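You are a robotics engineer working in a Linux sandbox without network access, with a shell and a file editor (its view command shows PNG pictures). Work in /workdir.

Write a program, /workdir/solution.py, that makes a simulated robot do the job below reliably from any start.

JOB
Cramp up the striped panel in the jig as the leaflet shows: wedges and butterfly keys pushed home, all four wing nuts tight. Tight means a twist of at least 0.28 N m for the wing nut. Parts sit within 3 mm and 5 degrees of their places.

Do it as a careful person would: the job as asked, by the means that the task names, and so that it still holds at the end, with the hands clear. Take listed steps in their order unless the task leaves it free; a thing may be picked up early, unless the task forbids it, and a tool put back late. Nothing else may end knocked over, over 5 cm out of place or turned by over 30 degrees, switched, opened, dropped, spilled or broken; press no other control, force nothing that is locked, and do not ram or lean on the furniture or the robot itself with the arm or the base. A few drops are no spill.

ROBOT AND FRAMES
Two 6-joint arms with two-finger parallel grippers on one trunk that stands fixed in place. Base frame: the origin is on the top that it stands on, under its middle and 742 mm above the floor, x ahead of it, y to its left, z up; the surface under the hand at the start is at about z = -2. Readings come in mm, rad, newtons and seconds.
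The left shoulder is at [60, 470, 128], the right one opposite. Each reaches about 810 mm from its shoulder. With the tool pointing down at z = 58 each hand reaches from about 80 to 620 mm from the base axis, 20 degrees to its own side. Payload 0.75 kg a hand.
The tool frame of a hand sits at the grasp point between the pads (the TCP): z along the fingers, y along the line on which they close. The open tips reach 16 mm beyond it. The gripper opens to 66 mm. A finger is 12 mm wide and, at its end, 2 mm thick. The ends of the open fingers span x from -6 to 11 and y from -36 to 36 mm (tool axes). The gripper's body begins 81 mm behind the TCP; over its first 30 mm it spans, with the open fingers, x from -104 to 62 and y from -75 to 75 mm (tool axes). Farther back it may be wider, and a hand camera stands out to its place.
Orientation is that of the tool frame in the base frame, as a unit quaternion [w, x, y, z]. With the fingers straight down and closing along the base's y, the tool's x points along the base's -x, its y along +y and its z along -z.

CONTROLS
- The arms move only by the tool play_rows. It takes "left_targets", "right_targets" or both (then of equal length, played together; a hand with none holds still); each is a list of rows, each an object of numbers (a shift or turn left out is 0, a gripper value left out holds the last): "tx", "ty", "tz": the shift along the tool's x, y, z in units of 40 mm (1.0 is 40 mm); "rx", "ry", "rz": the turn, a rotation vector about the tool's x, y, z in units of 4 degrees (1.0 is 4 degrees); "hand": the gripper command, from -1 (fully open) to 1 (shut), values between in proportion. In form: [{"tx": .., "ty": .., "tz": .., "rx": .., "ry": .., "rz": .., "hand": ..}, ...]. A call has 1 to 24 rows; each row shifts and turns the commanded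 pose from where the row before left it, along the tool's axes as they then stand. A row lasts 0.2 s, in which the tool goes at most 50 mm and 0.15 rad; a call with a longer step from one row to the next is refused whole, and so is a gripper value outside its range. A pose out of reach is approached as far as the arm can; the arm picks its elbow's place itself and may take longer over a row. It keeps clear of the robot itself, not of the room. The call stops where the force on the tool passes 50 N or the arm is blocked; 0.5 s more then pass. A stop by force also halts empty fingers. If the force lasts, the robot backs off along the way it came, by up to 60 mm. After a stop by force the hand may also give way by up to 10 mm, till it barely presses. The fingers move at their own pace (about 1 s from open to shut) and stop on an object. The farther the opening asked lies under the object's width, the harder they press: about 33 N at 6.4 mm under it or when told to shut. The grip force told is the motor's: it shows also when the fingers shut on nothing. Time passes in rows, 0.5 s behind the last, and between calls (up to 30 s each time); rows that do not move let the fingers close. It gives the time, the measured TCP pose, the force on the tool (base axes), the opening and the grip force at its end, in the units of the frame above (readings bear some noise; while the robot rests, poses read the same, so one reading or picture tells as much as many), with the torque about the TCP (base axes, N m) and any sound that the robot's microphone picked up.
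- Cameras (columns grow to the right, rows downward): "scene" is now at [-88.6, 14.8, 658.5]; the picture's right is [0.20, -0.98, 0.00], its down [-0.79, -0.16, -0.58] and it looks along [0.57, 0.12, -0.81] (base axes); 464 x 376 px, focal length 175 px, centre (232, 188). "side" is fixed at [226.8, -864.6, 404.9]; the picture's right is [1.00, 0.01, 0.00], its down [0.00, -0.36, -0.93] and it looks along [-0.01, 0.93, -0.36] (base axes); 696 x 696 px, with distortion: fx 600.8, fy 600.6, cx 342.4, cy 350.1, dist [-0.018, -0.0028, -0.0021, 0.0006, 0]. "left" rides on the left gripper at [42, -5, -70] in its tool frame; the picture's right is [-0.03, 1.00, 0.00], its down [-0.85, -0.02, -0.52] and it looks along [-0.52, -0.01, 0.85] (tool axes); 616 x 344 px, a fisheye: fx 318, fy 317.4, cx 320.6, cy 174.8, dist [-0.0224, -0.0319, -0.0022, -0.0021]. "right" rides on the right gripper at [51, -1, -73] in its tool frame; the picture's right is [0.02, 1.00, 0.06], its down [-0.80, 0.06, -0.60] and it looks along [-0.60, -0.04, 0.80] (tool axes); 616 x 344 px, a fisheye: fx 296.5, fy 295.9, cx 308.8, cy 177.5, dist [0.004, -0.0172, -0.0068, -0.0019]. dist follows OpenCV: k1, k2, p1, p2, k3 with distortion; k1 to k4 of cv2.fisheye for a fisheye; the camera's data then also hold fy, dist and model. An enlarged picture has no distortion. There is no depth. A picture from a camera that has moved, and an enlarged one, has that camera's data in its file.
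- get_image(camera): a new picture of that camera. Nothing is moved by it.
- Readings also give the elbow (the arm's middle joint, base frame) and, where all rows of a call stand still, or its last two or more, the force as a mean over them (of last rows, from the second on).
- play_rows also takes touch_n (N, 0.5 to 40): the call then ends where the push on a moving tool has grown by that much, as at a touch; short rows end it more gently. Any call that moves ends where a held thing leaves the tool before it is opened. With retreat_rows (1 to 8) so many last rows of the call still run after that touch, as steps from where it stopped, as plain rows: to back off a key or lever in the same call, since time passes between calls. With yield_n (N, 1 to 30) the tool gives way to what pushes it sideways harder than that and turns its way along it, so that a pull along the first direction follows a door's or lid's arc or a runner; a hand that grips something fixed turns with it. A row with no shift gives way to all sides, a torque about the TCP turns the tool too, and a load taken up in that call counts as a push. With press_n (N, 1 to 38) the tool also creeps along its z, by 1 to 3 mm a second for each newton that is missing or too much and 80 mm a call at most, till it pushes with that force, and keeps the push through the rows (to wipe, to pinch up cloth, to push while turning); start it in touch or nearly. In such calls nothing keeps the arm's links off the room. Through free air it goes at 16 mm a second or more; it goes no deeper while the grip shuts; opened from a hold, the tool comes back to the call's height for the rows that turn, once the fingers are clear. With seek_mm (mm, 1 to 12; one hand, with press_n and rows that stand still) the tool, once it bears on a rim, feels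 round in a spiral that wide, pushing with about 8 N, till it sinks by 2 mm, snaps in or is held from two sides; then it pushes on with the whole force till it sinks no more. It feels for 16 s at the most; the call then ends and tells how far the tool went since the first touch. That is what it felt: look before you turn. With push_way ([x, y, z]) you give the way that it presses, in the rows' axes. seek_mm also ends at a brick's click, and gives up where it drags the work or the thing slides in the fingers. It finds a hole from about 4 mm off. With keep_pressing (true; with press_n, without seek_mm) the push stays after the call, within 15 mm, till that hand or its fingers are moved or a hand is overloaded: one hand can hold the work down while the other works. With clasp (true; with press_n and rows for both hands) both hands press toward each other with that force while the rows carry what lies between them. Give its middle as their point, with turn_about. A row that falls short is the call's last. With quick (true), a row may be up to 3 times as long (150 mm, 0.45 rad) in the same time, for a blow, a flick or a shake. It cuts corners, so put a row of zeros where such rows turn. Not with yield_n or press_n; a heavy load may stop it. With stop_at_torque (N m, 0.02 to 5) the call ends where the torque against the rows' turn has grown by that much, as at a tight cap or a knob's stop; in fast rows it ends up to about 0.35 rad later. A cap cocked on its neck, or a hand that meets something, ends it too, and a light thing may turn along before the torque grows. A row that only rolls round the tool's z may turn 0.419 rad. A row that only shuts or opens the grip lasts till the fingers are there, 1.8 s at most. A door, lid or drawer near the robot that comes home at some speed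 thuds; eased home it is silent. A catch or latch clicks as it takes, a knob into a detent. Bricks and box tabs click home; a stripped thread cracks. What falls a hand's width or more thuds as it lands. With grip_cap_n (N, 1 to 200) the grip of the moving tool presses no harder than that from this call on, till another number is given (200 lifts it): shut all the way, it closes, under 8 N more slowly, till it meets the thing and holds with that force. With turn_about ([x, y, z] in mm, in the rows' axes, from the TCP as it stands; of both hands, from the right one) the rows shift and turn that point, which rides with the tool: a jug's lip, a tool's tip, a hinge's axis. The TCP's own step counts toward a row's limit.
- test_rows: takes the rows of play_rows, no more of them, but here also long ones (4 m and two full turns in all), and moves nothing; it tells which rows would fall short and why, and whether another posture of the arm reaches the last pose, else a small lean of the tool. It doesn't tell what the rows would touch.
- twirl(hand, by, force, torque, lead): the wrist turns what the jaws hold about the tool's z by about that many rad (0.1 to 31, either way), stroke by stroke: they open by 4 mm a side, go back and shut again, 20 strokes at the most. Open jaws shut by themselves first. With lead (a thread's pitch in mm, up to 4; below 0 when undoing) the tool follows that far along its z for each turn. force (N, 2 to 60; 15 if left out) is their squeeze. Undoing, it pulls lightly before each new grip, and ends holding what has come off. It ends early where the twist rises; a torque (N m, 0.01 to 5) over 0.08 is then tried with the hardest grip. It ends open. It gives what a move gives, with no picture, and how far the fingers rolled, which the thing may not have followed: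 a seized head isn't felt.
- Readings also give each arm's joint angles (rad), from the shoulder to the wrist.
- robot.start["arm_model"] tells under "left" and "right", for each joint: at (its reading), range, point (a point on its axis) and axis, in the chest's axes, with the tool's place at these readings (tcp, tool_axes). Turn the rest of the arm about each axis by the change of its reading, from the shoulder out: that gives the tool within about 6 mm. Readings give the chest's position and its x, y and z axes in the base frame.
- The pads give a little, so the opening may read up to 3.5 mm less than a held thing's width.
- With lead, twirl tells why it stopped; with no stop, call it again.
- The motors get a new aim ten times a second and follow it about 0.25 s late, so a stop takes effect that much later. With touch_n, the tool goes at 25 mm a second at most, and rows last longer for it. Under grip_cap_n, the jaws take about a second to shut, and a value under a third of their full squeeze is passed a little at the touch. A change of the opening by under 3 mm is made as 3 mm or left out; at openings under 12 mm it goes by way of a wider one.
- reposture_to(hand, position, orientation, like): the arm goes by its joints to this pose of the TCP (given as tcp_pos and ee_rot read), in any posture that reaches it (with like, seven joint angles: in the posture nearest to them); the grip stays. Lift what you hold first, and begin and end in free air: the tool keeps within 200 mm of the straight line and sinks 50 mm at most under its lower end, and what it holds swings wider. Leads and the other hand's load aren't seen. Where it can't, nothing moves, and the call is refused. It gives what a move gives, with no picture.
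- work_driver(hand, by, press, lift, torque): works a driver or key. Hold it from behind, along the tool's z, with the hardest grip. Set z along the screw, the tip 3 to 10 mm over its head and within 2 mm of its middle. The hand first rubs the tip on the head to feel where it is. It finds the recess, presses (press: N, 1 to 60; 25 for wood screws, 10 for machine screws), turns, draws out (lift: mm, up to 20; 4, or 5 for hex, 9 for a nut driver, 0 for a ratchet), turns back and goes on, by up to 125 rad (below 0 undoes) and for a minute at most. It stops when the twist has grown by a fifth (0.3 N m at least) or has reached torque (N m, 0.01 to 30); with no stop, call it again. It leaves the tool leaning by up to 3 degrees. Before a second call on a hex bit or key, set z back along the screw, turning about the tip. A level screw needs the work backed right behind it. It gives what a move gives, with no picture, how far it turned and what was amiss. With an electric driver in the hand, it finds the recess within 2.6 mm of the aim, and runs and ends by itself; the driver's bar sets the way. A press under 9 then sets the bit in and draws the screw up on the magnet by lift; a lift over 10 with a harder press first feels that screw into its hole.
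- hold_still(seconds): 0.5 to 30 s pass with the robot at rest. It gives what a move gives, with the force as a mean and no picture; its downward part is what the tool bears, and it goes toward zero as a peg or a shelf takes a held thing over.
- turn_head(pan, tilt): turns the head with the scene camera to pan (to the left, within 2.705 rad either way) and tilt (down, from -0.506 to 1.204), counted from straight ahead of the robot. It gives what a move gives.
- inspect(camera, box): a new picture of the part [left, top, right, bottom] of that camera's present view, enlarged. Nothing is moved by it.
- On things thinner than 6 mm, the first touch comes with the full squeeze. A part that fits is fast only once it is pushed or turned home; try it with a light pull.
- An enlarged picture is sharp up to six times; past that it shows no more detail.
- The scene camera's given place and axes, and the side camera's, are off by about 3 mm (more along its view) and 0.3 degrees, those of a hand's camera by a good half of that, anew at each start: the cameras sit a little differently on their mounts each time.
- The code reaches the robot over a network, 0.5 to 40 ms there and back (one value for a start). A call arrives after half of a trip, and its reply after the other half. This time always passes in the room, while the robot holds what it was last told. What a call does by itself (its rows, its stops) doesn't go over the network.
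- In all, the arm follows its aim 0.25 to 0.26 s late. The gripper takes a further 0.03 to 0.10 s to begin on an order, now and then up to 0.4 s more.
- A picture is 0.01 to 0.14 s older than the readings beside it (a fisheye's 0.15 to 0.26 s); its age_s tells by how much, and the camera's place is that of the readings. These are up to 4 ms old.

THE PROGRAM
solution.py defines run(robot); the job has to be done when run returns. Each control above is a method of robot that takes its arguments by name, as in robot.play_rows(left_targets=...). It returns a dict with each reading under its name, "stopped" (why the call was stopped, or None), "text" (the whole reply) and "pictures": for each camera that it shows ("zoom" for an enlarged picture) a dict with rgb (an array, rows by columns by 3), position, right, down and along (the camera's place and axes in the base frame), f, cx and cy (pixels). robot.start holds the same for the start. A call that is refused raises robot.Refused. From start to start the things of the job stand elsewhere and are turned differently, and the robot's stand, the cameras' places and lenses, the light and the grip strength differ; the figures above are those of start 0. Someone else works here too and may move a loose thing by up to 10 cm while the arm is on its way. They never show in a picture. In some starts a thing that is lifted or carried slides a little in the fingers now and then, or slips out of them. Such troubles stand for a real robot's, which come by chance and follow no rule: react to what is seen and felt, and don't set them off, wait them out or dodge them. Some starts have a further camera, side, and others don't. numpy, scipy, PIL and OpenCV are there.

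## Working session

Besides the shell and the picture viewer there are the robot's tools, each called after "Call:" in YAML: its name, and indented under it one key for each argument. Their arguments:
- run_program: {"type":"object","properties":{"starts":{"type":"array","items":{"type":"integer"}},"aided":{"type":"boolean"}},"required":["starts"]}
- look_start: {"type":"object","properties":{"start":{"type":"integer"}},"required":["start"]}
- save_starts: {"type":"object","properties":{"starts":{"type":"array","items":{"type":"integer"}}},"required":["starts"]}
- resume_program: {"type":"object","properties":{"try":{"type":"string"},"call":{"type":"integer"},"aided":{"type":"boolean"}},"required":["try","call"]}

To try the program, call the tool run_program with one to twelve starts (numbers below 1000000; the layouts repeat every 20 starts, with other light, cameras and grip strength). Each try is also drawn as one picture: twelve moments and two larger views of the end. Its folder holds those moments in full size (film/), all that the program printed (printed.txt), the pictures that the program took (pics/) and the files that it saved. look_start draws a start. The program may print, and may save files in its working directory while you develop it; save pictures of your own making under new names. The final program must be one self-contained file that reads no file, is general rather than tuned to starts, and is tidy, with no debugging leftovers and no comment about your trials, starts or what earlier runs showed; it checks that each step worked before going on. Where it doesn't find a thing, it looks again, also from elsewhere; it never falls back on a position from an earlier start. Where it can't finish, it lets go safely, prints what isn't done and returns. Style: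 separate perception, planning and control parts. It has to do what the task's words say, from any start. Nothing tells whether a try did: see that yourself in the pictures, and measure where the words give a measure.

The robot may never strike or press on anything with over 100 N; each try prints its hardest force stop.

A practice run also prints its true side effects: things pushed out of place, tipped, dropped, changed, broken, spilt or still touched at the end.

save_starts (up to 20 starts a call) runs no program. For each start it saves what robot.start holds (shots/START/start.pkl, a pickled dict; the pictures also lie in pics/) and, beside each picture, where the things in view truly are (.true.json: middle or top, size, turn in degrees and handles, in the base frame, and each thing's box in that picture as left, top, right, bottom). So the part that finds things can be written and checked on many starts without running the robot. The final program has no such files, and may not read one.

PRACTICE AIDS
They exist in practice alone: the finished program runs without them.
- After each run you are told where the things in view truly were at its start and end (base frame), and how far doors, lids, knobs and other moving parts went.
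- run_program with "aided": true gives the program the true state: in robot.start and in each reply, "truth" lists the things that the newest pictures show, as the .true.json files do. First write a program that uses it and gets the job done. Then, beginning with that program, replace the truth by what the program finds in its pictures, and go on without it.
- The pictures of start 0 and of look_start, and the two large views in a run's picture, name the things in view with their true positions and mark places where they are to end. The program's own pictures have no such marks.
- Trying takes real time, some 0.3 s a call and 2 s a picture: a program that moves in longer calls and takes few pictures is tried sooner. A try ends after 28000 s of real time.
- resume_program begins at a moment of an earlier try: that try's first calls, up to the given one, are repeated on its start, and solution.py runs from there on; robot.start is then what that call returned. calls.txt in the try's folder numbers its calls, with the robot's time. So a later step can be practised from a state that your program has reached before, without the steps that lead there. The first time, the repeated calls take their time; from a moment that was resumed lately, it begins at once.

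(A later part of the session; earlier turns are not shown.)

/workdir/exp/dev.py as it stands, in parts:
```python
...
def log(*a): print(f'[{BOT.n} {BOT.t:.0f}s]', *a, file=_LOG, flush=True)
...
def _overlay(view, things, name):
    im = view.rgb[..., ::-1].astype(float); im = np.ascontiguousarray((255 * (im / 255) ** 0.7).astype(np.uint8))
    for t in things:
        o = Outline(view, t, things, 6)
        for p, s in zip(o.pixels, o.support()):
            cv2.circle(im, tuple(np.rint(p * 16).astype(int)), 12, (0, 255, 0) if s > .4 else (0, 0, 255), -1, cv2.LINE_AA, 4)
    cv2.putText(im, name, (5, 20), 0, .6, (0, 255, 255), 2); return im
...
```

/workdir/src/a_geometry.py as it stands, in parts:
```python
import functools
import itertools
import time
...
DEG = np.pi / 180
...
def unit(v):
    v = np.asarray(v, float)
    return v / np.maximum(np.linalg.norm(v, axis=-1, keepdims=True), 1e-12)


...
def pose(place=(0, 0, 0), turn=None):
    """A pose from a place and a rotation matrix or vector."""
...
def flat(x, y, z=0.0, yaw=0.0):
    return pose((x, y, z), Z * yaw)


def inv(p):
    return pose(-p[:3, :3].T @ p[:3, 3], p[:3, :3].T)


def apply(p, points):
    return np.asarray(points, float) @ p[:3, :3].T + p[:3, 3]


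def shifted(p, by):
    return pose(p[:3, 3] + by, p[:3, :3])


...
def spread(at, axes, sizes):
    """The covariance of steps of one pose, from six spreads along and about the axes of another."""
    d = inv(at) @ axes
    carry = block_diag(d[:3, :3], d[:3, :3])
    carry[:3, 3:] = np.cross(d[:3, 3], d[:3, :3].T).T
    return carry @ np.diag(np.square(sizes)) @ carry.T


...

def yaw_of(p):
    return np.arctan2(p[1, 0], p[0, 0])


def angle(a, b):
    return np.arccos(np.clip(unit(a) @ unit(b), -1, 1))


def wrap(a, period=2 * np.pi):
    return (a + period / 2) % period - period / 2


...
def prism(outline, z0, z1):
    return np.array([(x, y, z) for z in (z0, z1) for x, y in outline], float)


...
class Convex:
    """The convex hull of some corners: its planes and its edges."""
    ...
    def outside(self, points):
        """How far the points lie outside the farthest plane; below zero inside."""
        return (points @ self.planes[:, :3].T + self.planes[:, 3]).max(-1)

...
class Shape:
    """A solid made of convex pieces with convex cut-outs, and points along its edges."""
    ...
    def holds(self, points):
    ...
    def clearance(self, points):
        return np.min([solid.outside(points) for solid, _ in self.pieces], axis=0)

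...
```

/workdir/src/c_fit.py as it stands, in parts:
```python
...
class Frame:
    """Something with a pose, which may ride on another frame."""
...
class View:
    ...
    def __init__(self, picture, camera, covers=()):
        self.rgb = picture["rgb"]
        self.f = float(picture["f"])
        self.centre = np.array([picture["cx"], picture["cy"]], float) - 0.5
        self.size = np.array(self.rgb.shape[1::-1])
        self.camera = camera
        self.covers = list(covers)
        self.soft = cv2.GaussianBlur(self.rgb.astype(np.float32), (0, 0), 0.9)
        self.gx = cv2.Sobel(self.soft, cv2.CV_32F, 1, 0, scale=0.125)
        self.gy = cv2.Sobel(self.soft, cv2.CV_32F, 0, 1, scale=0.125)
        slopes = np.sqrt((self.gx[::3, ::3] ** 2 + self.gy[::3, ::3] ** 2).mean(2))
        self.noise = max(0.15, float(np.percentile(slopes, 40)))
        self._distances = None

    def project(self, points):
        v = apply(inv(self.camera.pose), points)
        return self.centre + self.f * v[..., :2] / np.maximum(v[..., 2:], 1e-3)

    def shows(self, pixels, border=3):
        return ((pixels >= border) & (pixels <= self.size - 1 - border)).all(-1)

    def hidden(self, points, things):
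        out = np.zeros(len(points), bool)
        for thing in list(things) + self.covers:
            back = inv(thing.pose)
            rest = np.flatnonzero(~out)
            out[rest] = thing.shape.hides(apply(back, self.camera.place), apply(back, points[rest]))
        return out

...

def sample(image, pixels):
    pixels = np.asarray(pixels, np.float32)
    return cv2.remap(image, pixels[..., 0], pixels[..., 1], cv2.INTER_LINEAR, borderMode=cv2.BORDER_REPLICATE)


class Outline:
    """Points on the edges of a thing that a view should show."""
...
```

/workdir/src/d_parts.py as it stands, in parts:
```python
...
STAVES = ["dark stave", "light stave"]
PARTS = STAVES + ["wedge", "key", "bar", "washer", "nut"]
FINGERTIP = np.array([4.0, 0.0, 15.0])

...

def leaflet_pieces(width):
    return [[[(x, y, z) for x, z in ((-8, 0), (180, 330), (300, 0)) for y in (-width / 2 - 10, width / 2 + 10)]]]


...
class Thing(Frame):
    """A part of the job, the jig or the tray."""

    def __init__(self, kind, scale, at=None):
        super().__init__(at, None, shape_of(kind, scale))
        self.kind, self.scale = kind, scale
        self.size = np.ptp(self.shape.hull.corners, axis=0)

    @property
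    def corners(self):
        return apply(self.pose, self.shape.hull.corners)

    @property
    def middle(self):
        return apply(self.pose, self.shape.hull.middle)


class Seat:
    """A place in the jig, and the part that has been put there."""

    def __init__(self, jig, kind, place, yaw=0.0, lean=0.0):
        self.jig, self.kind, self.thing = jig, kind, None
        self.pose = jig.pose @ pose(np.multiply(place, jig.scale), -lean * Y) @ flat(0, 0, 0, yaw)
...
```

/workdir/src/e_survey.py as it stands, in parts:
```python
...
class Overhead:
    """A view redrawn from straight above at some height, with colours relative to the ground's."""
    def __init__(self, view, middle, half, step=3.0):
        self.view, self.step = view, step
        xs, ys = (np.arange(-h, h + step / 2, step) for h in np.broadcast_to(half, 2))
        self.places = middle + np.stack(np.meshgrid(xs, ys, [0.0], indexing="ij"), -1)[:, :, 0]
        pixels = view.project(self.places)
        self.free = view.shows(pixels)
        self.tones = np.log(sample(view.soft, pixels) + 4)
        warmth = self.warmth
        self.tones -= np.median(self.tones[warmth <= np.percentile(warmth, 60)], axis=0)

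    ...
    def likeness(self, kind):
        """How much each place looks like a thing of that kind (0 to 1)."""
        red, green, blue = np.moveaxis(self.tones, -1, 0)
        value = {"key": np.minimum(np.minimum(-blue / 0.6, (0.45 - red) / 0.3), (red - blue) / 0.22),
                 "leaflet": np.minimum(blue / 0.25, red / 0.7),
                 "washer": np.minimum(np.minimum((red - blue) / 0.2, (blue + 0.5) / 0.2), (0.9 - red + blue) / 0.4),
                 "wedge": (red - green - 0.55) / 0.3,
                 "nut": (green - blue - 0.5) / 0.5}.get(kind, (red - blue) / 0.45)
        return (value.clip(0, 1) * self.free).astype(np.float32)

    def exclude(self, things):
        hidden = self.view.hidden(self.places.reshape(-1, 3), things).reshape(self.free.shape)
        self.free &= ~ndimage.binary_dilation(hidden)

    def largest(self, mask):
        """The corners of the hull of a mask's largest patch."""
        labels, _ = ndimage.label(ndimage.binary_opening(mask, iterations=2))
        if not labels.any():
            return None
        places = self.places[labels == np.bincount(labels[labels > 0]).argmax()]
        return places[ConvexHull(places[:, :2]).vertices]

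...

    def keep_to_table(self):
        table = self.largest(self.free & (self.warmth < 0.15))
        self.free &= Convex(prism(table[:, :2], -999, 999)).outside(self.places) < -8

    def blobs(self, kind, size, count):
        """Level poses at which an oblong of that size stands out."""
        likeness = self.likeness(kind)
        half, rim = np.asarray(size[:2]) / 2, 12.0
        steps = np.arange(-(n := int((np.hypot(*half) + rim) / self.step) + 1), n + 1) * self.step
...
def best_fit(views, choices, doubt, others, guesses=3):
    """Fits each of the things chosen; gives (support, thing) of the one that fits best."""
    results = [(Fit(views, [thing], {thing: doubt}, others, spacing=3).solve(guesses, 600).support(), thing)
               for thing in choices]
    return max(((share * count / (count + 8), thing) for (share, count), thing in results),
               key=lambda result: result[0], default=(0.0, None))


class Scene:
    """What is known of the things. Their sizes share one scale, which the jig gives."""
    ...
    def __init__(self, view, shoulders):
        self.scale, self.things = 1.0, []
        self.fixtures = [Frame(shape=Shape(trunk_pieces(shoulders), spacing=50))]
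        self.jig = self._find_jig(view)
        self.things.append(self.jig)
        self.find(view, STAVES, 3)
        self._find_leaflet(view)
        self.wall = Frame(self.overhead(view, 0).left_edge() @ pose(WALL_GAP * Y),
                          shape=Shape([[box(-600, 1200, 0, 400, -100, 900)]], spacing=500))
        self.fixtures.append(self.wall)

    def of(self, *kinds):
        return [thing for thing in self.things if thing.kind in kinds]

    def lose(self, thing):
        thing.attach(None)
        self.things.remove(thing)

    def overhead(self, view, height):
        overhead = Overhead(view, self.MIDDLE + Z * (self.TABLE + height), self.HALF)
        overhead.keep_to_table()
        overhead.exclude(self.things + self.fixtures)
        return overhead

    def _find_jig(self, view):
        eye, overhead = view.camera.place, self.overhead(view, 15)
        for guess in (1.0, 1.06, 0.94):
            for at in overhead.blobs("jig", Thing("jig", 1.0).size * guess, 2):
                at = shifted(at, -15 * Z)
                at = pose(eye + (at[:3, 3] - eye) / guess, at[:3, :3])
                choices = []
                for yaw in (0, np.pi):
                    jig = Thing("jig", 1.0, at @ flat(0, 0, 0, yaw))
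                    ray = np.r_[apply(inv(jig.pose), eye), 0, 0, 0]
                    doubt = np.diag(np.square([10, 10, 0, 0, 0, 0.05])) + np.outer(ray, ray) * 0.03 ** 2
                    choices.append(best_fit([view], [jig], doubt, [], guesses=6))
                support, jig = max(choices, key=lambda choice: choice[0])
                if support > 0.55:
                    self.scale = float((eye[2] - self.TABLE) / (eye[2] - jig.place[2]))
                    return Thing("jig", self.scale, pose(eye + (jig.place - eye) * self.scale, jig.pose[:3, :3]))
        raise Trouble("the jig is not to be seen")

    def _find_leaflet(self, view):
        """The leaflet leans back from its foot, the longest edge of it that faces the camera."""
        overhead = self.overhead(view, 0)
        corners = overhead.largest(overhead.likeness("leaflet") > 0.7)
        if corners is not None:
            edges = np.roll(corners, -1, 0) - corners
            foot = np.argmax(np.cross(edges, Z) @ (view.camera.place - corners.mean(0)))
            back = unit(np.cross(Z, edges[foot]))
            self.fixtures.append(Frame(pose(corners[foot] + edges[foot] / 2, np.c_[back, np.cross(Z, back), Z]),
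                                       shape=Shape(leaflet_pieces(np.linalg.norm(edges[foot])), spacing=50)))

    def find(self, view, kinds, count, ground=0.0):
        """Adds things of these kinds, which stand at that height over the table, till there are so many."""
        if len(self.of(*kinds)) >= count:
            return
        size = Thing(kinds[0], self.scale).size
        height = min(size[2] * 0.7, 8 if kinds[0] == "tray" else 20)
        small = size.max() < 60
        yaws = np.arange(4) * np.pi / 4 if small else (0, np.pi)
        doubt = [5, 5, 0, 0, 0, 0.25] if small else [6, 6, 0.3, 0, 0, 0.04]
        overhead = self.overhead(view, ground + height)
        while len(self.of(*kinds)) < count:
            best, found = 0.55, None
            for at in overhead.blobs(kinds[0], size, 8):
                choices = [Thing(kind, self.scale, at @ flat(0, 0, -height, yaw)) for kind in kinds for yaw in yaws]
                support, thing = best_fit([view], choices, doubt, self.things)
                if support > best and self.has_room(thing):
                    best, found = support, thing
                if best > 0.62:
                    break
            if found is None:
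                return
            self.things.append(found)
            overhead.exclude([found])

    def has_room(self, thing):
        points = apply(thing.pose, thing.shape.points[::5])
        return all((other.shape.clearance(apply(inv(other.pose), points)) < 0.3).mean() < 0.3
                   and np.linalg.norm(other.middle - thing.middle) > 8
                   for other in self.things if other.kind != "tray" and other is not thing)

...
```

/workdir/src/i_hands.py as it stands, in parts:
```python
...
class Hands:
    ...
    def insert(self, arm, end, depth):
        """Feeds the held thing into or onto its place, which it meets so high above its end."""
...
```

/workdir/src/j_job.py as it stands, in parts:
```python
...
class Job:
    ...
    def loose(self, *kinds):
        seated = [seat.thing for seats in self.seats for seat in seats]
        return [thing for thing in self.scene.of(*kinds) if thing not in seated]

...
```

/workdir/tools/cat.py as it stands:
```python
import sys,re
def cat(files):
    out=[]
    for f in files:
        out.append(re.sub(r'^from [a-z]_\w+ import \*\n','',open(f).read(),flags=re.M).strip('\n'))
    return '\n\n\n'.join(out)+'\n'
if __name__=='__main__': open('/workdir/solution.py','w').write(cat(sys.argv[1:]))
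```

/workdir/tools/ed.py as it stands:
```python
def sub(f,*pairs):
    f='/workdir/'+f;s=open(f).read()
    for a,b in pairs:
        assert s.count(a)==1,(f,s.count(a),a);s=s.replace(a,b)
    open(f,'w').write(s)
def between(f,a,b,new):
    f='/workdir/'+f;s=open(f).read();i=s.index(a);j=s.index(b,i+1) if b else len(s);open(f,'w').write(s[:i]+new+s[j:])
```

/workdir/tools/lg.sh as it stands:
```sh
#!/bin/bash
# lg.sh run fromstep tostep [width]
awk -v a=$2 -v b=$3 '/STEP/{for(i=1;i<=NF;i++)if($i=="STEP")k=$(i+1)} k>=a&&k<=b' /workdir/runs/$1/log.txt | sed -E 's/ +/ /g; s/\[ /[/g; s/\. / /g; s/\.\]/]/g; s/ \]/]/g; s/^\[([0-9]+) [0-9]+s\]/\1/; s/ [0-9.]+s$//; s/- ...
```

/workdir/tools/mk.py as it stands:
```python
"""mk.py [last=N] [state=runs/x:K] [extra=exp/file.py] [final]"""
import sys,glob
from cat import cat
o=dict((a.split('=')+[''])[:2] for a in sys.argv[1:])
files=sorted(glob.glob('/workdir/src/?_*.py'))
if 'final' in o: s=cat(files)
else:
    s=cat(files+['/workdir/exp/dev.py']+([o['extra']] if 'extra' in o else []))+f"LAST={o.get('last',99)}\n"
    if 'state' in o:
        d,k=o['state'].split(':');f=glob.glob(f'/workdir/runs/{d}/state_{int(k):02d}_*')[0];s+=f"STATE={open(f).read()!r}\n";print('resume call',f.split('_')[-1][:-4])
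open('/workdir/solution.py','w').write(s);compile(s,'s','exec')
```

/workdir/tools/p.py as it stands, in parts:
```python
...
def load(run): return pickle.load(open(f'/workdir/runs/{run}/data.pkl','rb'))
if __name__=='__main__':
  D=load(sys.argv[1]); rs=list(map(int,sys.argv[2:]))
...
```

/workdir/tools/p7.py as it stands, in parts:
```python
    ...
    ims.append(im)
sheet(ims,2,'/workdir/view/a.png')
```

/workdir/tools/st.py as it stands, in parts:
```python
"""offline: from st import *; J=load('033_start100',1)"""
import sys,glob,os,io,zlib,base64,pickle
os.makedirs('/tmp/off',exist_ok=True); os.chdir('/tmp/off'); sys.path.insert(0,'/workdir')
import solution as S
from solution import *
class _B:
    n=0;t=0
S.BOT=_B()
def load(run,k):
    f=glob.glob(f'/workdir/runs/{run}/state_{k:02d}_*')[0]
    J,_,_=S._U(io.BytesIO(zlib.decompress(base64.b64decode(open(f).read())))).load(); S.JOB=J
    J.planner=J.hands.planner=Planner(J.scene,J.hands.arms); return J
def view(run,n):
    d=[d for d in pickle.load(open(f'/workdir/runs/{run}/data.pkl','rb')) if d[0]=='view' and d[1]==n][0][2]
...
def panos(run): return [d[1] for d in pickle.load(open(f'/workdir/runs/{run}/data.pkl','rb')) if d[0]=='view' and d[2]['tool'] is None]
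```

```bash
cd /workdir && git status >/dev/null 2>&1 || true; cp -r src /tmp/src_035; cat > /tmp/e.py <<'E'
import sys; sys.path.insert(0,'/workdir/tools')
from ed import *
sub('src/a_geometry.py',("import functools\n","import copy\nimport functools\n"),
("def yaw_of(p):",'''def tipping(a, b):
    """The shortest turn that takes one direction to another."""
    return unit(np.cross(a, b) + 1e-9 * X) * angle(a, b)


def yaw_of(p):'''))
sub('src/c_fit.py',('''    @property
    def distances(self):''','''    def without(self, things):
        """The same view, less the edges that these things explain."""
        free = np.ones(self.size[::-1], np.uint8)
        for thing in [*things, *self.covers]:
            outline = Outline(self, thing, things, 2)
            widths = 1.5 + 0.8 * self.f / np.linalg.norm(outline.world - self.camera.place, axis=1)
            for pixel, width in zip(outline.pixels.round().astype(int).tolist(), widths):
                cv2.circle(free, pixel, round(width), 0, -1)
        rest = copy.copy(self)
        rest.gx, rest.gy, rest._distances = self.gx * free[..., None], self.gy * free[..., None], None
        return rest

    @property
    def distances(self):'''))
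sub('src/d_parts.py',('''FINGERTIP = np.array''','''COUNTS = dict(zip(PARTS, (2, 1, 2, 4, 2, 4, 4)))
RESTS = {"wedge": [(0, 1, 0.07), X], "key": [Z, X, Y, -Z], "nut": [Z, (0, 2, -1), Y, (1, 3, 0), (-1, 3, 0)]}  # what may be up
FINGERTIP = np.array'''),
('''        return apply(self.pose, self.shape.hull.middle)
''','''        return apply(self.pose, self.shape.hull.middle)

    def lying(self, at, up):
        """Its pose as it lies over a level pose's origin with that direction of its own up."""
        turn = pose(turn=tipping(up, Z))
        corners = apply(turn, self.shape.hull.corners)
        return at @ shifted(turn, -np.r_[(corners.min(0) + corners.max(0))[:2] / 2, corners[:, 2].min()])
'''))
sub('src/e_survey.py',
('''        pixels = view.project(self.places)
        self.free = view.shows(pixels)
        self.tones = np.log(sample(view.soft, pixels) + 4)''','''        self.pixels = view.project(self.places)
        self.free = view.shows(self.pixels)
        self.tones = np.log(sample(view.soft, self.pixels) + 4)'''),
('''    def exclude(self, things):''','''    def edginess(self):
        """Which places have an edge close by."""
        far = sample(self.view.distances.min(0).astype(np.float32), self.pixels)
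        far *= np.linalg.norm(self.places - self.view.camera.place, axis=-1) / self.view.f
        return ((far < 3) & self.free).astype(np.float32)

    def exclude(self, things):'''),
('''    def keep_to_table(self):
        table = self.largest(self.free & (self.warmth < 0.15))
        self.free &= Convex(prism(table[:, :2], -999, 999)).outside(self.places) < -8

    def blobs(self, kind, size, count):
        """Level poses at which an oblong of that size stands out."""
        likeness = self.likeness(kind)
''','''    def table(self):
        """The room over the table."""
        return Convex(prism(self.largest(self.free & (self.warmth < 0.15))[:, :2], -999, 999))

    def blobs(self, likeness, size, count):
        """Level poses at which an oblong of that size stands out."""
'''),
('''        self.jig = self._find_jig(view)
''','''        self.table = Overhead(view, self.MIDDLE, self.HALF).table()
        self.jig = self._find_jig(view)
'''),
('''    def overhead(self, view, height):
        overhead = Overhead(view, self.MIDDLE + Z * (self.TABLE + height), self.HALF)
        overhead.keep_to_table()
        overhead.exclude(self.things + self.fixtures)
        return overhead
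''','''    def overhead(self, view, height, but=None, middle=MIDDLE, half=HALF):
        """The table from above, without the fixtures and these things, or else all that are known."""
        overhead = Overhead(view, np.r_[middle[:2], self.TABLE + height], half)
        overhead.free &= self.table.outside(overhead.places) < -8
        overhead.exclude(self.fixtures + (self.things if but is None else but))
        return overhead

    def ground(self, places):
        """The height of whatever is uppermost at these places."""
        heights = self.TABLE + np.arange(0, 100, 0.5)
        columns = places[:, None] * (1, 1, 0) + heights[:, None] * Z
        filled = np.zeros(columns.shape[:2], bool)
        for thing in self.things:
            points = apply(inv(thing.pose), columns)
            near = np.linalg.norm(points - thing.shape.hull.middle, axis=-1) < thing.shape.hull.radius
            filled[near] |= thing.shape.holds(points[near])
        return np.where(filled, heights + 0.25, self.TABLE).max(1)
'''),
('overhead.blobs("jig", ','overhead.blobs(overhead.likeness("jig"), '),
('overhead.blobs(kinds[0], size, 8)','overhead.blobs(overhead.likeness(kinds[0]), size, 8)'),
('best, found = 0.55, None','best, found = 0.45 if kinds[0] == "tray" else 0.55, None'),
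('''    def has_room(self, thing):
        points = apply(thing.pose, thing.shape.points[::5])
        return all((other.shape.clearance(apply(inv(other.pose), points)) < 0.3).mean() < 0.3
''','''    def strays(self, view, kind, count, middle=MIDDLE, half=HALF):
        """Things of a kind, lying anyhow, that may explain edges which nothing known explains; the likeliest first."""
        rest, eye, model = view.without(self.things), view.camera.place, Thing(kind, self.scale)
        overhead = self.overhead(rest, 10, [], middle, half)
        if model.size.max() > 100:
            size, yaws, doubt = model.size + 14, (0, np.pi), [10, 10, 3, 0.15, 0.08, 0.05]
        else:
            size, yaws, doubt = [model.size.max()] * 2, np.arange(1 if kind == "washer" else 12) * np.pi / 6, [6, 6, 0, 0, 0, 0.2]
        found = []
        for at in overhead.blobs(overhead.edginess(), size, count):
            ray = at[:3, 3] + np.outer(np.arange(100, -12, -2), eye - at[:3, 3]) / (eye[2] - at[2, 3])
            ground, choices = self.ground(ray), []
            for up, yaw in itertools.product(RESTS.get(kind, [Z]), yaws):
                meets = np.argmax(ray[:, 2] - ground < np.ptp(model.shape.hull.corners @ unit(up)) / 2)
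                foot = flat(*ray[meets, :2], ground[meets], yaw_of(at) + yaw)
                thing = Thing(kind, self.scale, model.lying(foot, up))
                choices.append(best_fit([rest], [thing], spread(thing.pose, foot, doubt), self.things, 2))
            found.append(max(choices, key=lambda choice: choice[0]))
        return sorted(found, key=lambda choice: -choice[0])

    def has_room(self, thing):
        points = apply(thing.pose, thing.shape.points[::5])
        return all((other.shape.clearance(apply(inv(other.pose), points)) < 0.3).mean() < 0.3
'''))
E
python /tmp/e.py && python tools/mk.py && cat > tools/s1.py <<'E'
import sys; sys.path.insert(0,'/workdir/tools')
from st import *
def fix(J,run): J.scene.table=Overhead(view(run,panos(run)[0]),Scene.MIDDLE,Scene.HALF).table()
def crops(v,found,others,r=50,z=3):
    ims=[]
    for s,t in found:
        im=S._overlay(v,[t],''); c=v.project(t.middle).round().astype(int); im=cv2.copyMakeBorder(im,r,r,r,r,0)
        c=c.clip(0,v.size-1); im=cv2.resize(im[c[1]:c[1]+2*r,c[0]:c[0]+2*r],None,fx=z,fy=z); cv2.putText(im,f'{t.kind} {s:.2f}',(5,20),0,.6,(0,255,255),2); ims.append(im)
    return ims
if __name__=='__main__':
    run='035_start128'; J=load(run,21); fix(J,run); print(panos(run),[t.kind for t in J.loose(*PARTS)])
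    J.scene.lose(J.loose('washer')[0]); v=view(run,panos(run)[-1]); rows=[]
    for kind in ('washer','key','nut','wedge','bar'):
        t0=time.time(); f=J.scene.strays(v,kind,8); print(kind,round(time.time()-t0,1),[(round(s,2),t.middle.round().astype(int).tolist()) for s,t in f])
E
python tools/s1.py
```

```text
[24, 114, 372, 565, 602, 615, 628, 641, 654, 667, 680] ['nut', 'nut', 'nut', 'nut']Traceback (most recent call last):
  File "/workdir/tools/s1.py", line 12, in <module>
    J.scene.lose(J.loose('washer')[0]); v=view(run,panos(run)[-1]); rows=[]
                 ~~~~~~~~~~~~~~~~~^^^
IndexError: list index out of range
```

```bash
cd /workdir && sed -i "s/J.scene.lose(J.loose('washer')\[0\]); //" tools/s1.py && python tools/s1.py
```

```text
[24, 114, 372, 565, 602, 615, 628, 641, 654, 667, 680] ['nut', 'nut', 'nut', 'nut']
washer 0.8 [(0.54, [748, 148, 0]), (0.54, [442, -132, 0]), (0.31, [389, -290, 11]), (0.29, [380, -355, 11]), (0.2, [413, 246, 13]), (0.2, [97, -359, 0]), (0.16, [605, -211, 0]), (0.11, [387, 109, 55])]
key 6.9 [(0.56, [708, 157, 18]), (0.53, [712, 55, 11]), (0.41, [396, -71, 31]), (0.33, [442, -364, 21]), (0.31, [239, -355, 21]), (0.31, [428, -117, 11]), (0.26, [368, 46, 72]), (0.25, [370, -365, 21])]
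nut 7.6 [(0.49, [732, 143, 6]), (0.48, [728, 78, 6]), (0.47, [631, 41, 5]), (0.38, [436, -130, 6]), (0.31, [231, -359, 17]), (0.31, [374, -362, 15]), (0.26, [415, -64, 19]), (0.2, [402, 58, 60])]
wedge 4.0 [(0.49, [709, 54, 14]), (0.43, [555, 134, 4]), (0.34, [475, -286, 41]), (0.32, [246, -273, 14]), (0.32, [457, -293, 24]), (0.27, [195, 187, 90]), (0.26, [313, -355, 25]), (0.25, [164, 207, 95])]
bar 1.5 [(0.53, [557, 126, 11]), (0.52, [624, 10, 11]), (0.47, [169, 66, 23]), (0.46, [558, 277, 12]), (0.4, [280, -75, 59]), (0.31, [351, -360, 21]), (0.26, [278, 193, 67]), (0.2, [373, 0, 62])]
```

```bash
cd /workdir && cat > /tmp/a.py <<'E'
import sys; sys.path.insert(0,'/workdir/tools')
from s1 import *
run='035_start128'; J=load(run,21); fix(J,run); v=view(run,panos(run)[-1])
rest=v.without(J.scene.things); o=J.scene.overhead(rest,10,[]); e=o.edginess()
a=sample(v.soft,o.pixels).astype(np.uint8)[...,::-1]; b=np.dstack([o.free*80,e*255,e*255]).astype(np.uint8)
cv2.imwrite('/workdir/view/a.png',cv2.resize(np.vstack([a[::-1,::-1],b[::-1,::-1]]),None,fx=2,fy=2,interpolation=0))
E
python /tmp/a.py
```

```text
(no output)
```

View /workdir/view/a.png

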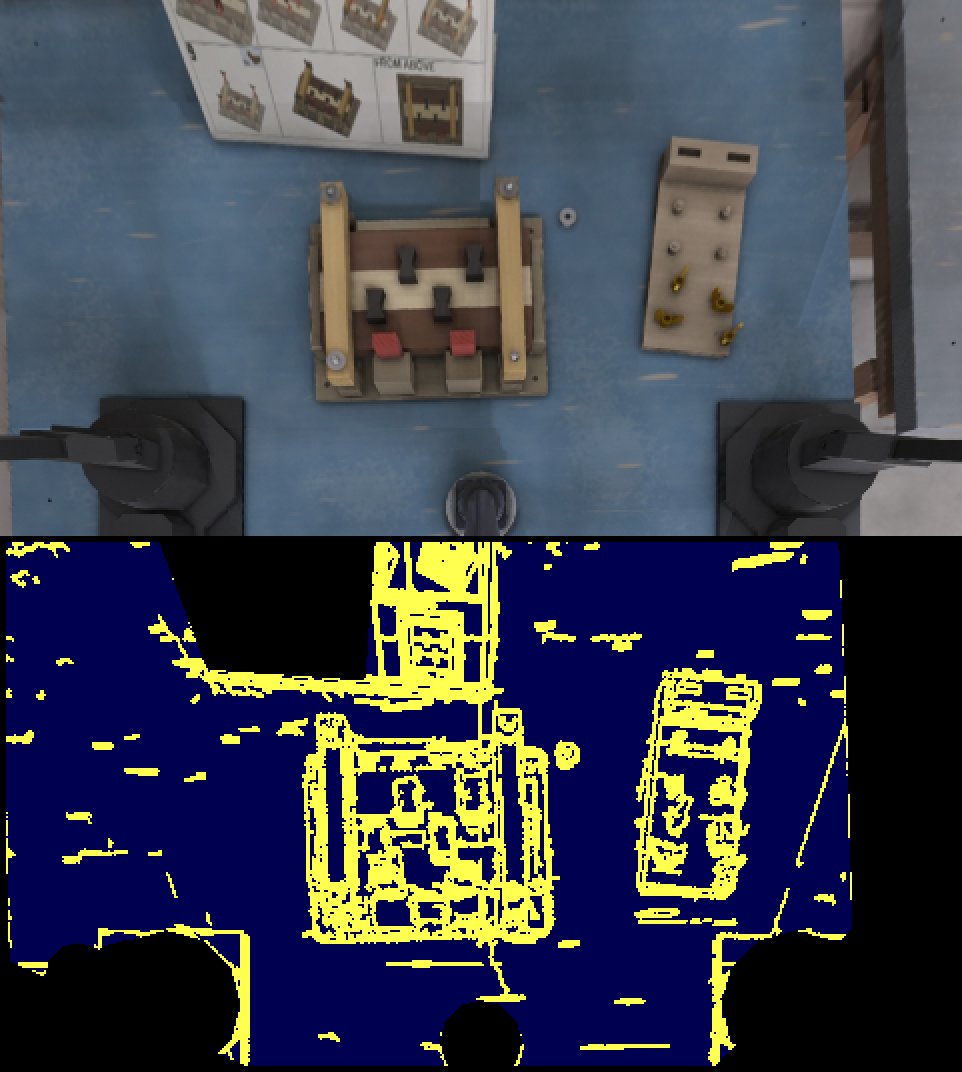

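```bash
cd /workdir && cat > /tmp/e.py <<'E'
import sys; sys.path.insert(0,'/workdir/tools')
from ed import *
between('src/c_fit.py','        rest = copy.copy(self)','def sample(','''        rest = copy.copy(self)
        rest.gx, rest.gy = self.gx * free[..., None], self.gy * free[..., None]
        rest.distances = self._distances(free)
        return rest

    @functools.cached_property
    def distances(self):
        """For each direction of edge, the distance to the nearest such edge."""
        return self._distances(1)

    def _distances(self, free):
        xx, yy, xy = (cv2.transform(a * b, np.full((1, 3), 1 / 3))
                      for a, b in ((self.gx, self.gx), (self.gy, self.gy), (self.gx, self.gy)))
        way = 0.5 * np.arctan2(2 * xy, xx - yy)
        level = 1.6 * self.noise + 0.004 * cv2.transform(self.soft, np.full((1, 3), 1 / 3))
        strength = 100 * np.minimum(np.sqrt(xx + yy) / level, 200)
        edges = cv2.Canny((strength * np.cos(way)).astype(np.int16), (strength * np.sin(way)).astype(np.int16),
                          120, 220, L2gradient=True)
        rows, columns = np.nonzero(edges * free)
        distances = np.empty((self.BINS,) + edges.shape, np.float16)
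        for k in range(self.BINS):
            along = np.abs(wrap(way[rows, columns] - k * np.pi / self.BINS, np.pi)) < np.pi / self.BINS
            mask = np.ones(edges.shape, np.uint8)
            mask[rows[along], columns[along]] = 0
            distances[k] = cv2.distanceTransform(mask, cv2.DIST_L2, 3).clip(max=999)
        return distances


''')
sub('src/c_fit.py',("        self._distances = None\n",""))
E
python /tmp/e.py; python tools/mk.py; cat > /tmp/b.py <<'E'
import sys; sys.path.insert(0,'/workdir/tools')
from s1 import *
ims=[]
for run in sorted(glob.glob('/workdir/runs/03[35]_*')):
    run=run.split('/')[-1]; J=load(run,0); fix(J,run); v=view(run,panos(run)[0]); sc=J.scene
    sc.fixtures=sc.fixtures[:1]; sc.things=sc.of('jig',*STAVES); sc._find_leaflet(v)
    o=Overhead(v,np.array([600,100,0.]),(180,560),4); a=sample(v.soft,o.pixels).astype(np.uint8)[...,::-1].copy()
    h=v.hidden(o.places.reshape(-1,3),sc.fixtures[1:]).reshape(o.free.shape); a[h^ndimage.binary_erosion(h)]=(0,0,255)
    a=a[::-1,::-1].copy(); cv2.putText(a,run[-3:],(3,12),0,.4,(0,255,255)); ims.append(a)
cv2.imwrite('/workdir/view/a.png',np.vstack([np.hstack(ims[i:i+4]) for i in range(0,24,4)]))
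E
python /tmp/b.py
```

```text
(no output)
```

View /workdir/view/a.png

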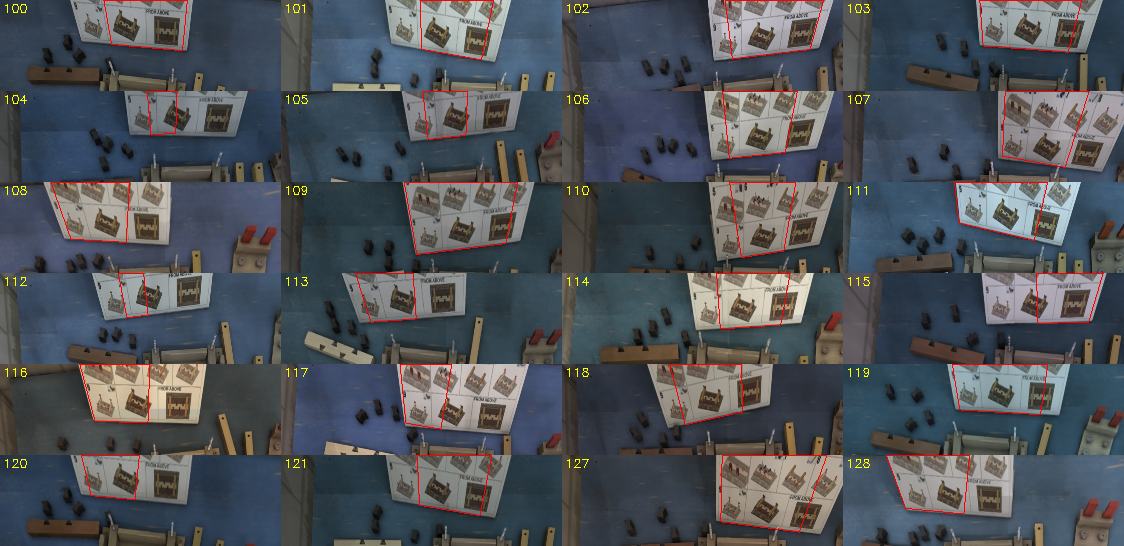

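```bash
cd /workdir && cat > /tmp/e.py <<'E'
import sys; sys.path.insert(0,'/workdir/tools')
from ed import *
between('src/e_survey.py','        corners = overhead.largest(overhead.likeness("leaflet")','    def find(self','''        corners = overhead.largest(ndimage.binary_closing(overhead.likeness("leaflet") > 0.7, iterations=2))
        if corners is not None:
            edges = np.roll(corners, -1, 0) - corners
            foot = np.argmax(np.cross(edges, Z) @ (view.camera.place - corners.mean(0)))
            back = unit(np.cross(Z, edges[foot]))
            at = pose(corners[foot], np.c_[back, np.cross(Z, back), Z])
            behind, aside, _ = apply(inv(at), corners).T
            self.fixtures.append(Frame(at, shape=Shape(leaflet_pieces(aside[behind < 50].min(), aside[behind < 50].max()), spacing=50)))

''')
sub('src/d_parts.py',('leaflet_pieces(width)','leaflet_pieces(right, left)'),('(-width / 2 - 10, width / 2 + 10)','(right - 6, left + 6)'))
E
python /tmp/e.py; python tools/mk.py; python /tmp/b.py
```

```text
(no output)
```

View /workdir/view/a.png

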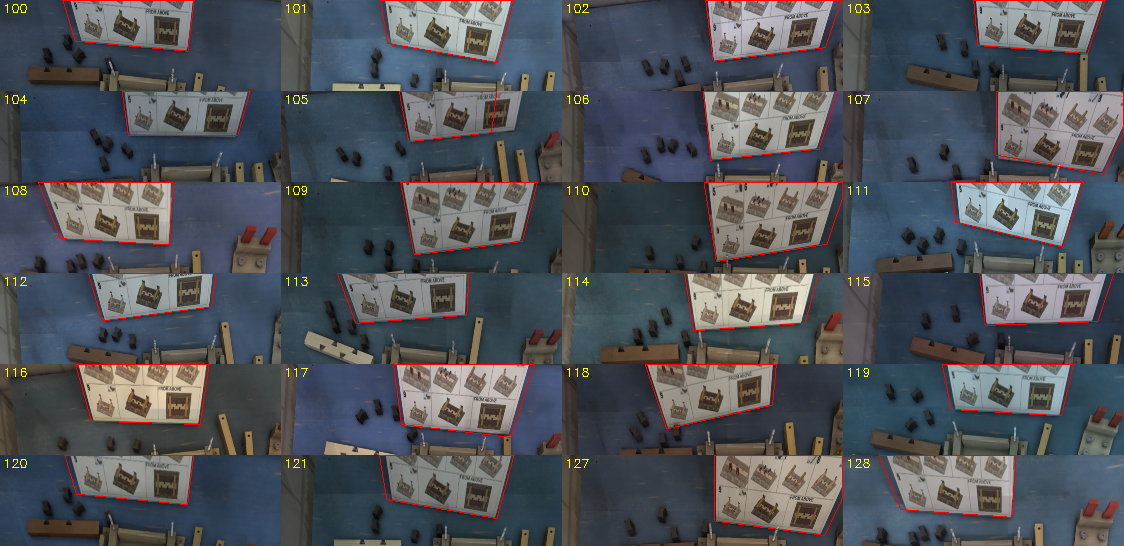

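```bash
cd /workdir && sed -i 's|np.minimum(blue / 0.25, red / 0.7)|np.minimum((blue + 0.15) / 0.25, red / 0.7)|' src/e_survey.py && python tools/mk.py && python /tmp/b.py && cp view/a.png view/b.png && python /tmp/a.py && python tools/s1.py && python -c "
import cv2,numpy as np
a=cv2.imread('view/a.png');b=cv2.imread('view/b.png');a=a[a.shape[0]//2:];b=cv2.resize(b,(a.shape[1],b.shape[0]*a.shape[1]//b.shape[1]),interpolation=cv2.INTER_AREA);cv2.imwrite('view/a.png',np.vstack([b,a]))"
```

```text
[24, 114, 372, 565, 602, 615, 628, 641, 654, 667, 680] ['nut', 'nut', 'nut', 'nut']
washer 0.8 [(0.54, [748, 148, 0]), (0.54, [442, -132, 0]), (0.41, [447, -295, 11]), (0.34, [388, -287, 11]), (0.31, [435, -367, 11]), (0.28, [379, -359, 11]), (0.2, [97, -359, 0]), (0.16, [605, -211, 0])]
key 7.2 [(0.56, [708, 157, 18]), (0.53, [712, 55, 11]), (0.52, [605, 59, 11]), (0.47, [670, 127, 11]), (0.43, [531, 1, 11]), (0.35, [546, 333, 18]), (0.31, [428, -117, 11]), (0.24, [369, -359, 21])]
nut 8.0 [(0.58, [675, 143, 5]), (0.49, [732, 143, 6]), (0.48, [728, 78, 6]), (0.47, [631, 41, 5]), (0.4, [540, 0, 6]), (0.38, [436, -130, 6]), (0.3, [371, -351, 17]), (0.25, [198, 125, 99])]
wedge 3.6 [(0.63, [565, 11, 4]), (0.62, [611, 43, 4]), (0.56, [713, 6, 4]), (0.5, [637, 141, 4]), (0.49, [709, 54, 14]), (0.46, [555, 64, 4]), (0.43, [555, 134, 4]), (0.35, [451, -321, 14])]
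bar 1.4 [(0.56, [637, 8, 13]), (0.52, [624, 10, 11]), (0.5, [625, 139, 12]), (0.46, [-1, 371, 9]), (0.45, [558, 277, 12]), (0.38, [705, 90, 9]), (0.36, [551, 119, 13]), (0.28, [609, 78, 11])]
```

View /workdir/view/a.png

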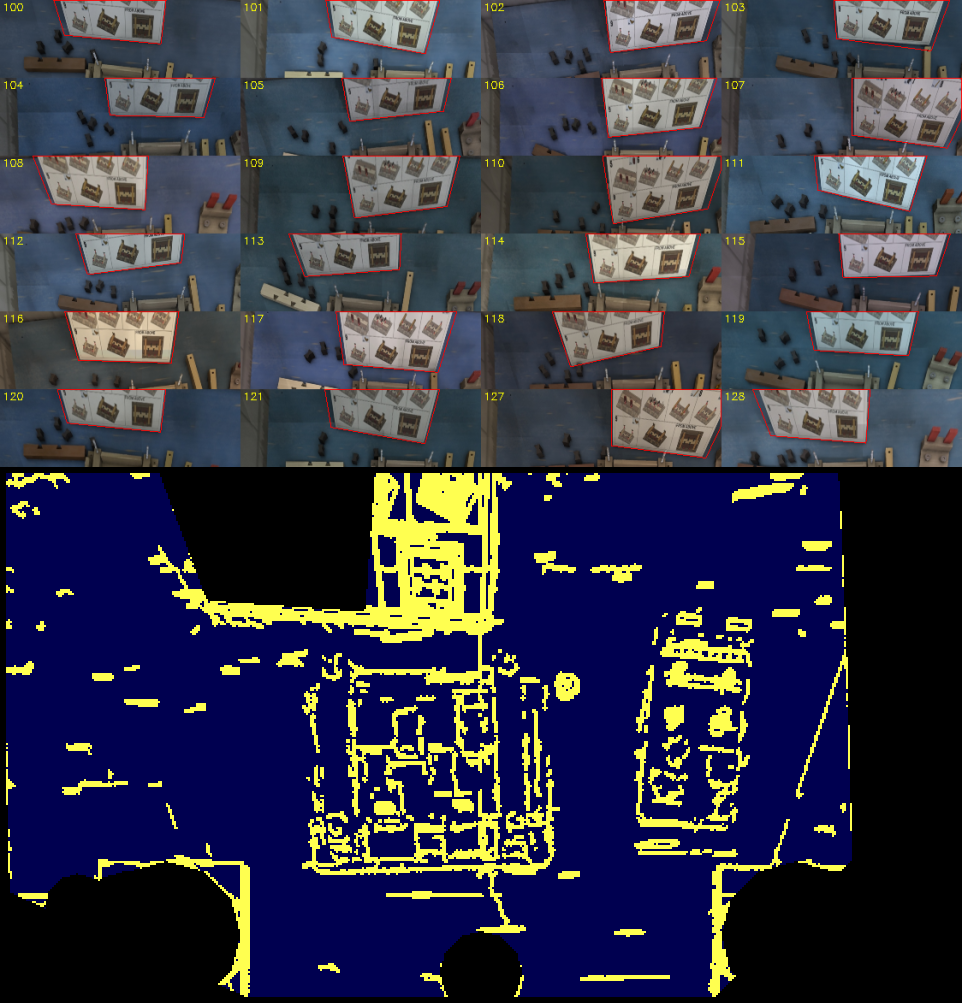

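```bash
cd /workdir && cat > /tmp/e.py <<'E'
import sys; sys.path.insert(0,'/workdir/tools')
from ed import *
between('src/e_survey.py','    def edginess(self):','    def exclude(','''    def edginess(self):
        """How strong an edge each place has close by (0 to 1)."""
        view = self.view
        contrast = np.sqrt(((view.gx ** 2 + view.gy ** 2) / (view.soft + 15) ** 2).mean(2)) * (view.distances.min(0) == 0)
        reach = round(2.5 * view.f / np.linalg.norm(self.places.mean((0, 1)) - view.camera.place))
        contrast = cv2.dilate(contrast, np.ones((2 * reach + 1,) * 2, np.uint8))
        return (sample(contrast, self.pixels) / 0.05 - 0.3).clip(0, 1) * self.free

''')
sub('tools/s1.py',("def fix(J,run): J.scene.table=Overhead(view(run,panos(run)[0]),Scene.MIDDLE,Scene.HALF).table()",'''def fix(J,run):
    v=view(run,panos(run)[0]); sc=J.scene; sc.table=Overhead(v,Scene.MIDDLE,Scene.HALF).table()
    keep=sc.things; sc.things=load(run,0).scene.of('jig',*STAVES); S.JOB=J; sc.fixtures=sc.fixtures[:1]; sc._find_leaflet(v); sc.fixtures.append(sc.wall); sc.things=keep
def things_at(run,n):
    d=[d for d in pickle.load(open(f'/workdir/runs/{run}/data.pkl','rb')) if d[0]=='view' and d[1]>n][0][2]
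    return [Thing(*t) for t in d['things']]'''))
E
python /tmp/e.py; python tools/mk.py; python tools/s1.py; cat > tools/s2.py <<'E'
import sys; sys.path.insert(0,'/workdir/tools')
from s1 import *
rng=np.random.default_rng(1)
for run in sys.argv[1:]:
    J=load(run,0); fix(J,run); sc=J.scene; n=panos(run)[-1]; v=view(run,n)
    try: all_=things_at(run,n)
    except IndexError: n=panos(run)[-2]; v=view(run,n); all_=things_at(run,n)
    out=[]
    for kind in PARTS:
        c=[t for t in all_ if t.kind==kind]
        if not c: continue
        t=c[rng.integers(len(c))]; sc.things=[x for x in all_ if x is not t]
        f=sc.strays(v,kind,5); d=[np.linalg.norm(x.middle-t.middle) for s,x in f]; k=int(np.argmin(d))
        out.append(f'{kind[:5]} #{k} {f[k][0]:.2f}/{max([s for i,(s,_) in enumerate(f) if i!=k],default=0):.2f} d{d[k]:.0f} a{angle(f[k][1].pose[:3,2],t.pose[:3,2])/DEG:.0f}')
    print(run[-3:],n,' | '.join(out),flush=True)
E
(python tools/s2.py 033_start100 033_start103 033_start105 033_start107 035_start113 > /tmp/o1 2>&1 & python tools/s2.py 035_start115 035_start116 035_start119 035_start121 035_start128 > /tmp/o2 2>&1; wait; cat /tmp/o1 /tmp/o2)
```

```text
[24, 114, 372, 565, 602, 615, 628, 641, 654, 667, 680] ['nut', 'nut', 'nut', 'nut']
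washer 0.8 [(0.54, [442, -131, 0]), (0.36, [447, -295, 11]), (0.36, [509, -296, 38]), (0.34, [501, -373, 38]), (0.32, [388, -287, 11]), (0.31, [436, -367, 11]), (0.28, [752, -454, 0]), (0.26, [380, -358, 11])]
key 7.4 [(0.41, [539, 105, 11]), (0.39, [531, 128, 18]), (0.32, [13, 366, 11]), (0.31, [499, -296, 55]), (0.31, [428, -117, 11]), (0.3, [481, -363, 48]), (0.29, [9, -365, 11]), (0.28, [728, -440, 18])]
nut 8.2 [(0.38, [436, -130, 6]), (0.36, [504, -293, 44]), (0.34, [499, -365, 44]), (0.31, [-5, 375, 5]), (0.3, [540, 99, 10]), (0.29, [521, 125, 6]), (0.28, [740, -445, 5]), (0.28, [-3, -362, 5])]
wedge 3.7 [(0.43, [520, 125, 14]), (0.35, [468, -351, 41]), (0.34, [475, -285, 41]), (0.34, [771, -448, 14]), (0.33, [453, -291, 14]), (0.32, [423, -100, 14]), (0.31, [453, -346, 24]), (0.25, [713, -425, 14])]
bar 1.6 [(0.51, [34, 372, 10]), (0.49, [27, -371, 10]), (0.46, [557, 282, 13]), (0.45, [395, -262, 20]), (0.43, [561, 294, 10]), (0.36, [521, 131, 10]), (0.26, [400, -365, 20]), (0.14, [413, 0, 64])]
100 114 
103 118 dark  #1 0.29/0.51 d86 a22 | light #0 0.66/0.22 d21 a1 | wedge #0 0.39/0.35 d17 a86 | key #1 0.73/0.73 d0 a0 | bar #0 0.88/0.50 d3 a1 | washe #0 0.63/0.22 d14 a0 | nut #0 0.73/0.38 d0 a0
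105 871 dark  #4 0.18/0.53 d64 a5 | light #1 0.35/0.45 d272 a19 | wedge #2 0.34/0.39 d317 a90 | key #4 0.26/0.35 d205 a90 | bar #0 0.73/0.54 d2 a1 | washe #2 0.31/0.36 d517 a0 | nut #0 0.34/0.32 d194 a0
107 1036 dark  #0 0.59/0.33 d107 a5 | light #4 0.11/0.32 d97 a13 | wedge #4 0.26/0.43 d18 a86 | key #2 0.24/0.31 d11 a90 | bar #0 0.58/0.57 d37 a1 | washe #1 0.34/0.35 d541 a0 | nut #0 0.63/0.35 d1 a0
113 41 dark  #0 0.83/0.67 d1 a1 | light #0 0.87/0.45 d1 a0 | wedge #0 0.45/0.41 d25 a86 | key #1 0.76/0.76 d0 a0 | bar #0 0.93/0.63 d1 a1 | washe #0 0.45/0.35 d13 a0 | nut #0 0.56/0.34 d0 a0
115 704 dark  #4 0.17/0.48 d127 a16 | light #4 0.14/0.47 d123 a18 | wedge #4 0.24/0.40 d23 a90 | key #0 0.41/0.27 d266 a90 | bar #2 0.58/0.62 d17 a6 | washe #2 0.34/0.38 d329 a0 | nut #0 0.62/0.45 d1 a0
116 24 dark  #0 0.84/0.42 d3 a1 | light #0 0.88/0.41 d1 a0 | wedge #1 0.39/0.41 d22 a86 | key #0 0.68/0.45 d0 a0 | bar #0 0.82/0.82 d1 a0 | washe #0 0.61/0.28 d12 a0 | nut #0 0.61/0.59 d0 a0
119 360 
121 24 dark  #0 0.80/0.44 d1 a0 | light #1 0.87/0.87 d0 a0 | wedge #0 0.41/0.33 d18 a86 | key #0 0.70/0.35 d0 a0 | bar #0 0.86/0.47 d0 a0 | washe #4 0.16/0.28 d78 a0 | nut #0 0.66/0.37 d0 a0
128 667 
```

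```bash
cd /workdir && tools/lg.sh 035_start116 21 21 | head -12; cat tools/show.py
```

```text
497 STEP 21 slip_on [('washer', array([-106., -112]))] real 781
497 HOP washer [380 -493 15] right cost 0.0 to [222 -188 70] True
499 r jig 0.74/138 washer 0.73/71 [-0.1 0.1 0 0 0 3.6] injig [24.8 -461.8 19 0 0 79.8]
500 settle 1 True [-0.1 -0.4 0.6] [0.2 0 0.4] bend 1.96
501 r jig 0.65/83 washer 0.68/82 [0.1 0 0 0 0 -0.2] injig [24.8 -461.7 19 0 0 79.6]
503 settle 2 True [-0.6 0.3 -0.6] [-0.3 0.1 -0] bend 1.97
504 gap 0 -> 20.6 33.3 N
506 r jig 0.00/0 held 0.68/73 [-0.4 -0.4 -0.1 0.1 0 -0] injig [23.5 -461.3 49.4 0.6 0.3 79.8]
508 r jig 0.71/511 held 0.74/71 [-0.2 0.1 -0.3 0.1 -0.7 0.1] injig [-103.2 -114.4 115.7 -0.2 -0.5 29.9]
513 settle 5 True [-0.1 -0.2 -0.3] [0.6 0 0.1] bend 1.82
514 r jig 0.76/463 held 0.64/70 [0.3 0.1 0 0.1 0.2 0.1] injig [-106 -112.1 92.9 -0.6 0.1 29.9]
514 settle 0 True [0 -0.1 -0.3] [0.5 0.2 0.1] bend 1.82
"""show.py run n1 n2 ... [raw] [k=scale] [c=cols]"""
import sys,pickle;sys.path.insert(0,'/workdir/src')
from g_eyes import *
from shapes_dev import sheet
FS=[Shape(finger_pieces(s),spacing=5) for s in(1,-1)]
def load(run):
    return {d[1]:d[2] for d in pickle.load(open(f'/workdir/runs/{run}/data.pkl','rb')) if d[0]=='view'}
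def view(run,V,n):
    d=V[n];rgb=cv2.imread(f'/workdir/runs/{run}/v/{n:04d}.jpg')[...,::-1]
    cov=[Frame(d['tool']@pose((x,s*(d['gap']/2-.5),.5)),None,f) for s,f in zip((1,-1),FS) for x in(-.6,.8)] if d['side'] else []
    return View(dict(rgb=rgb,f=d['f'],cx=d['centre'][0]+.5,cy=d['centre'][1]+.5),Frame(d['cam']),cov),[Thing(*t) for t in d['things']]
def overlay(v,things,name,k):
    im=cv2.resize((255*(v.rgb[...,::-1]/255)**0.7).astype(np.uint8),None,fx=k,fy=k,interpolation=cv2.INTER_AREA if k<1 else cv2.INTER_CUBIC)
    for t in things:
        o=Outline(v,t,things,7/k)
        for p,s in zip(o.pixels,o.support()): cv2.circle(im,tuple(np.rint(((p+.5)*k-.5)*16).astype(int)),12,(0,255,0) if s>.4 else (0,0,255),-1,cv2.LINE_AA,4)
    cv2.putText(im,name,(5,20),0,.6,(0,255,255),2);return im
if __name__=='__main__':
    run=sys.argv[1];V=load(run);o=dict((a.split('=')+[''])[:2] for a in sys.argv[2:] if not a.lstrip('-').isdigit());ims=[]
    for a in sys.argv[2:]:
        if a.lstrip('-').isdigit():
            n=sorted(V)[int(a)] if int(a)<0 else min(V,key=lambda n:abs(n-int(a)));v,th=view(run,V,n);ims.append(overlay(v,[] if 'raw' in o else th,str(n),float(o.get('k',.65))))
    sheet(ims,min(len(ims),int(o.get('c',3))),'/workdir/view/a.png')
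```

```bash
cd /workdir && tools/lg.sh 035_start116 19 25 | grep -A1 HOP | grep " r jig" | cut -d' ' -f1 | tr '\n' ' '; python tools/show.py 035_start116 499 506 $(tools/lg.sh 035_start116 22 25 | grep -A1 HOP | grep " r jig" | cut -d' ' -f1 | head -4) k=0.6 c=2
```

```text
448 479 499 523 557 578 602 
```

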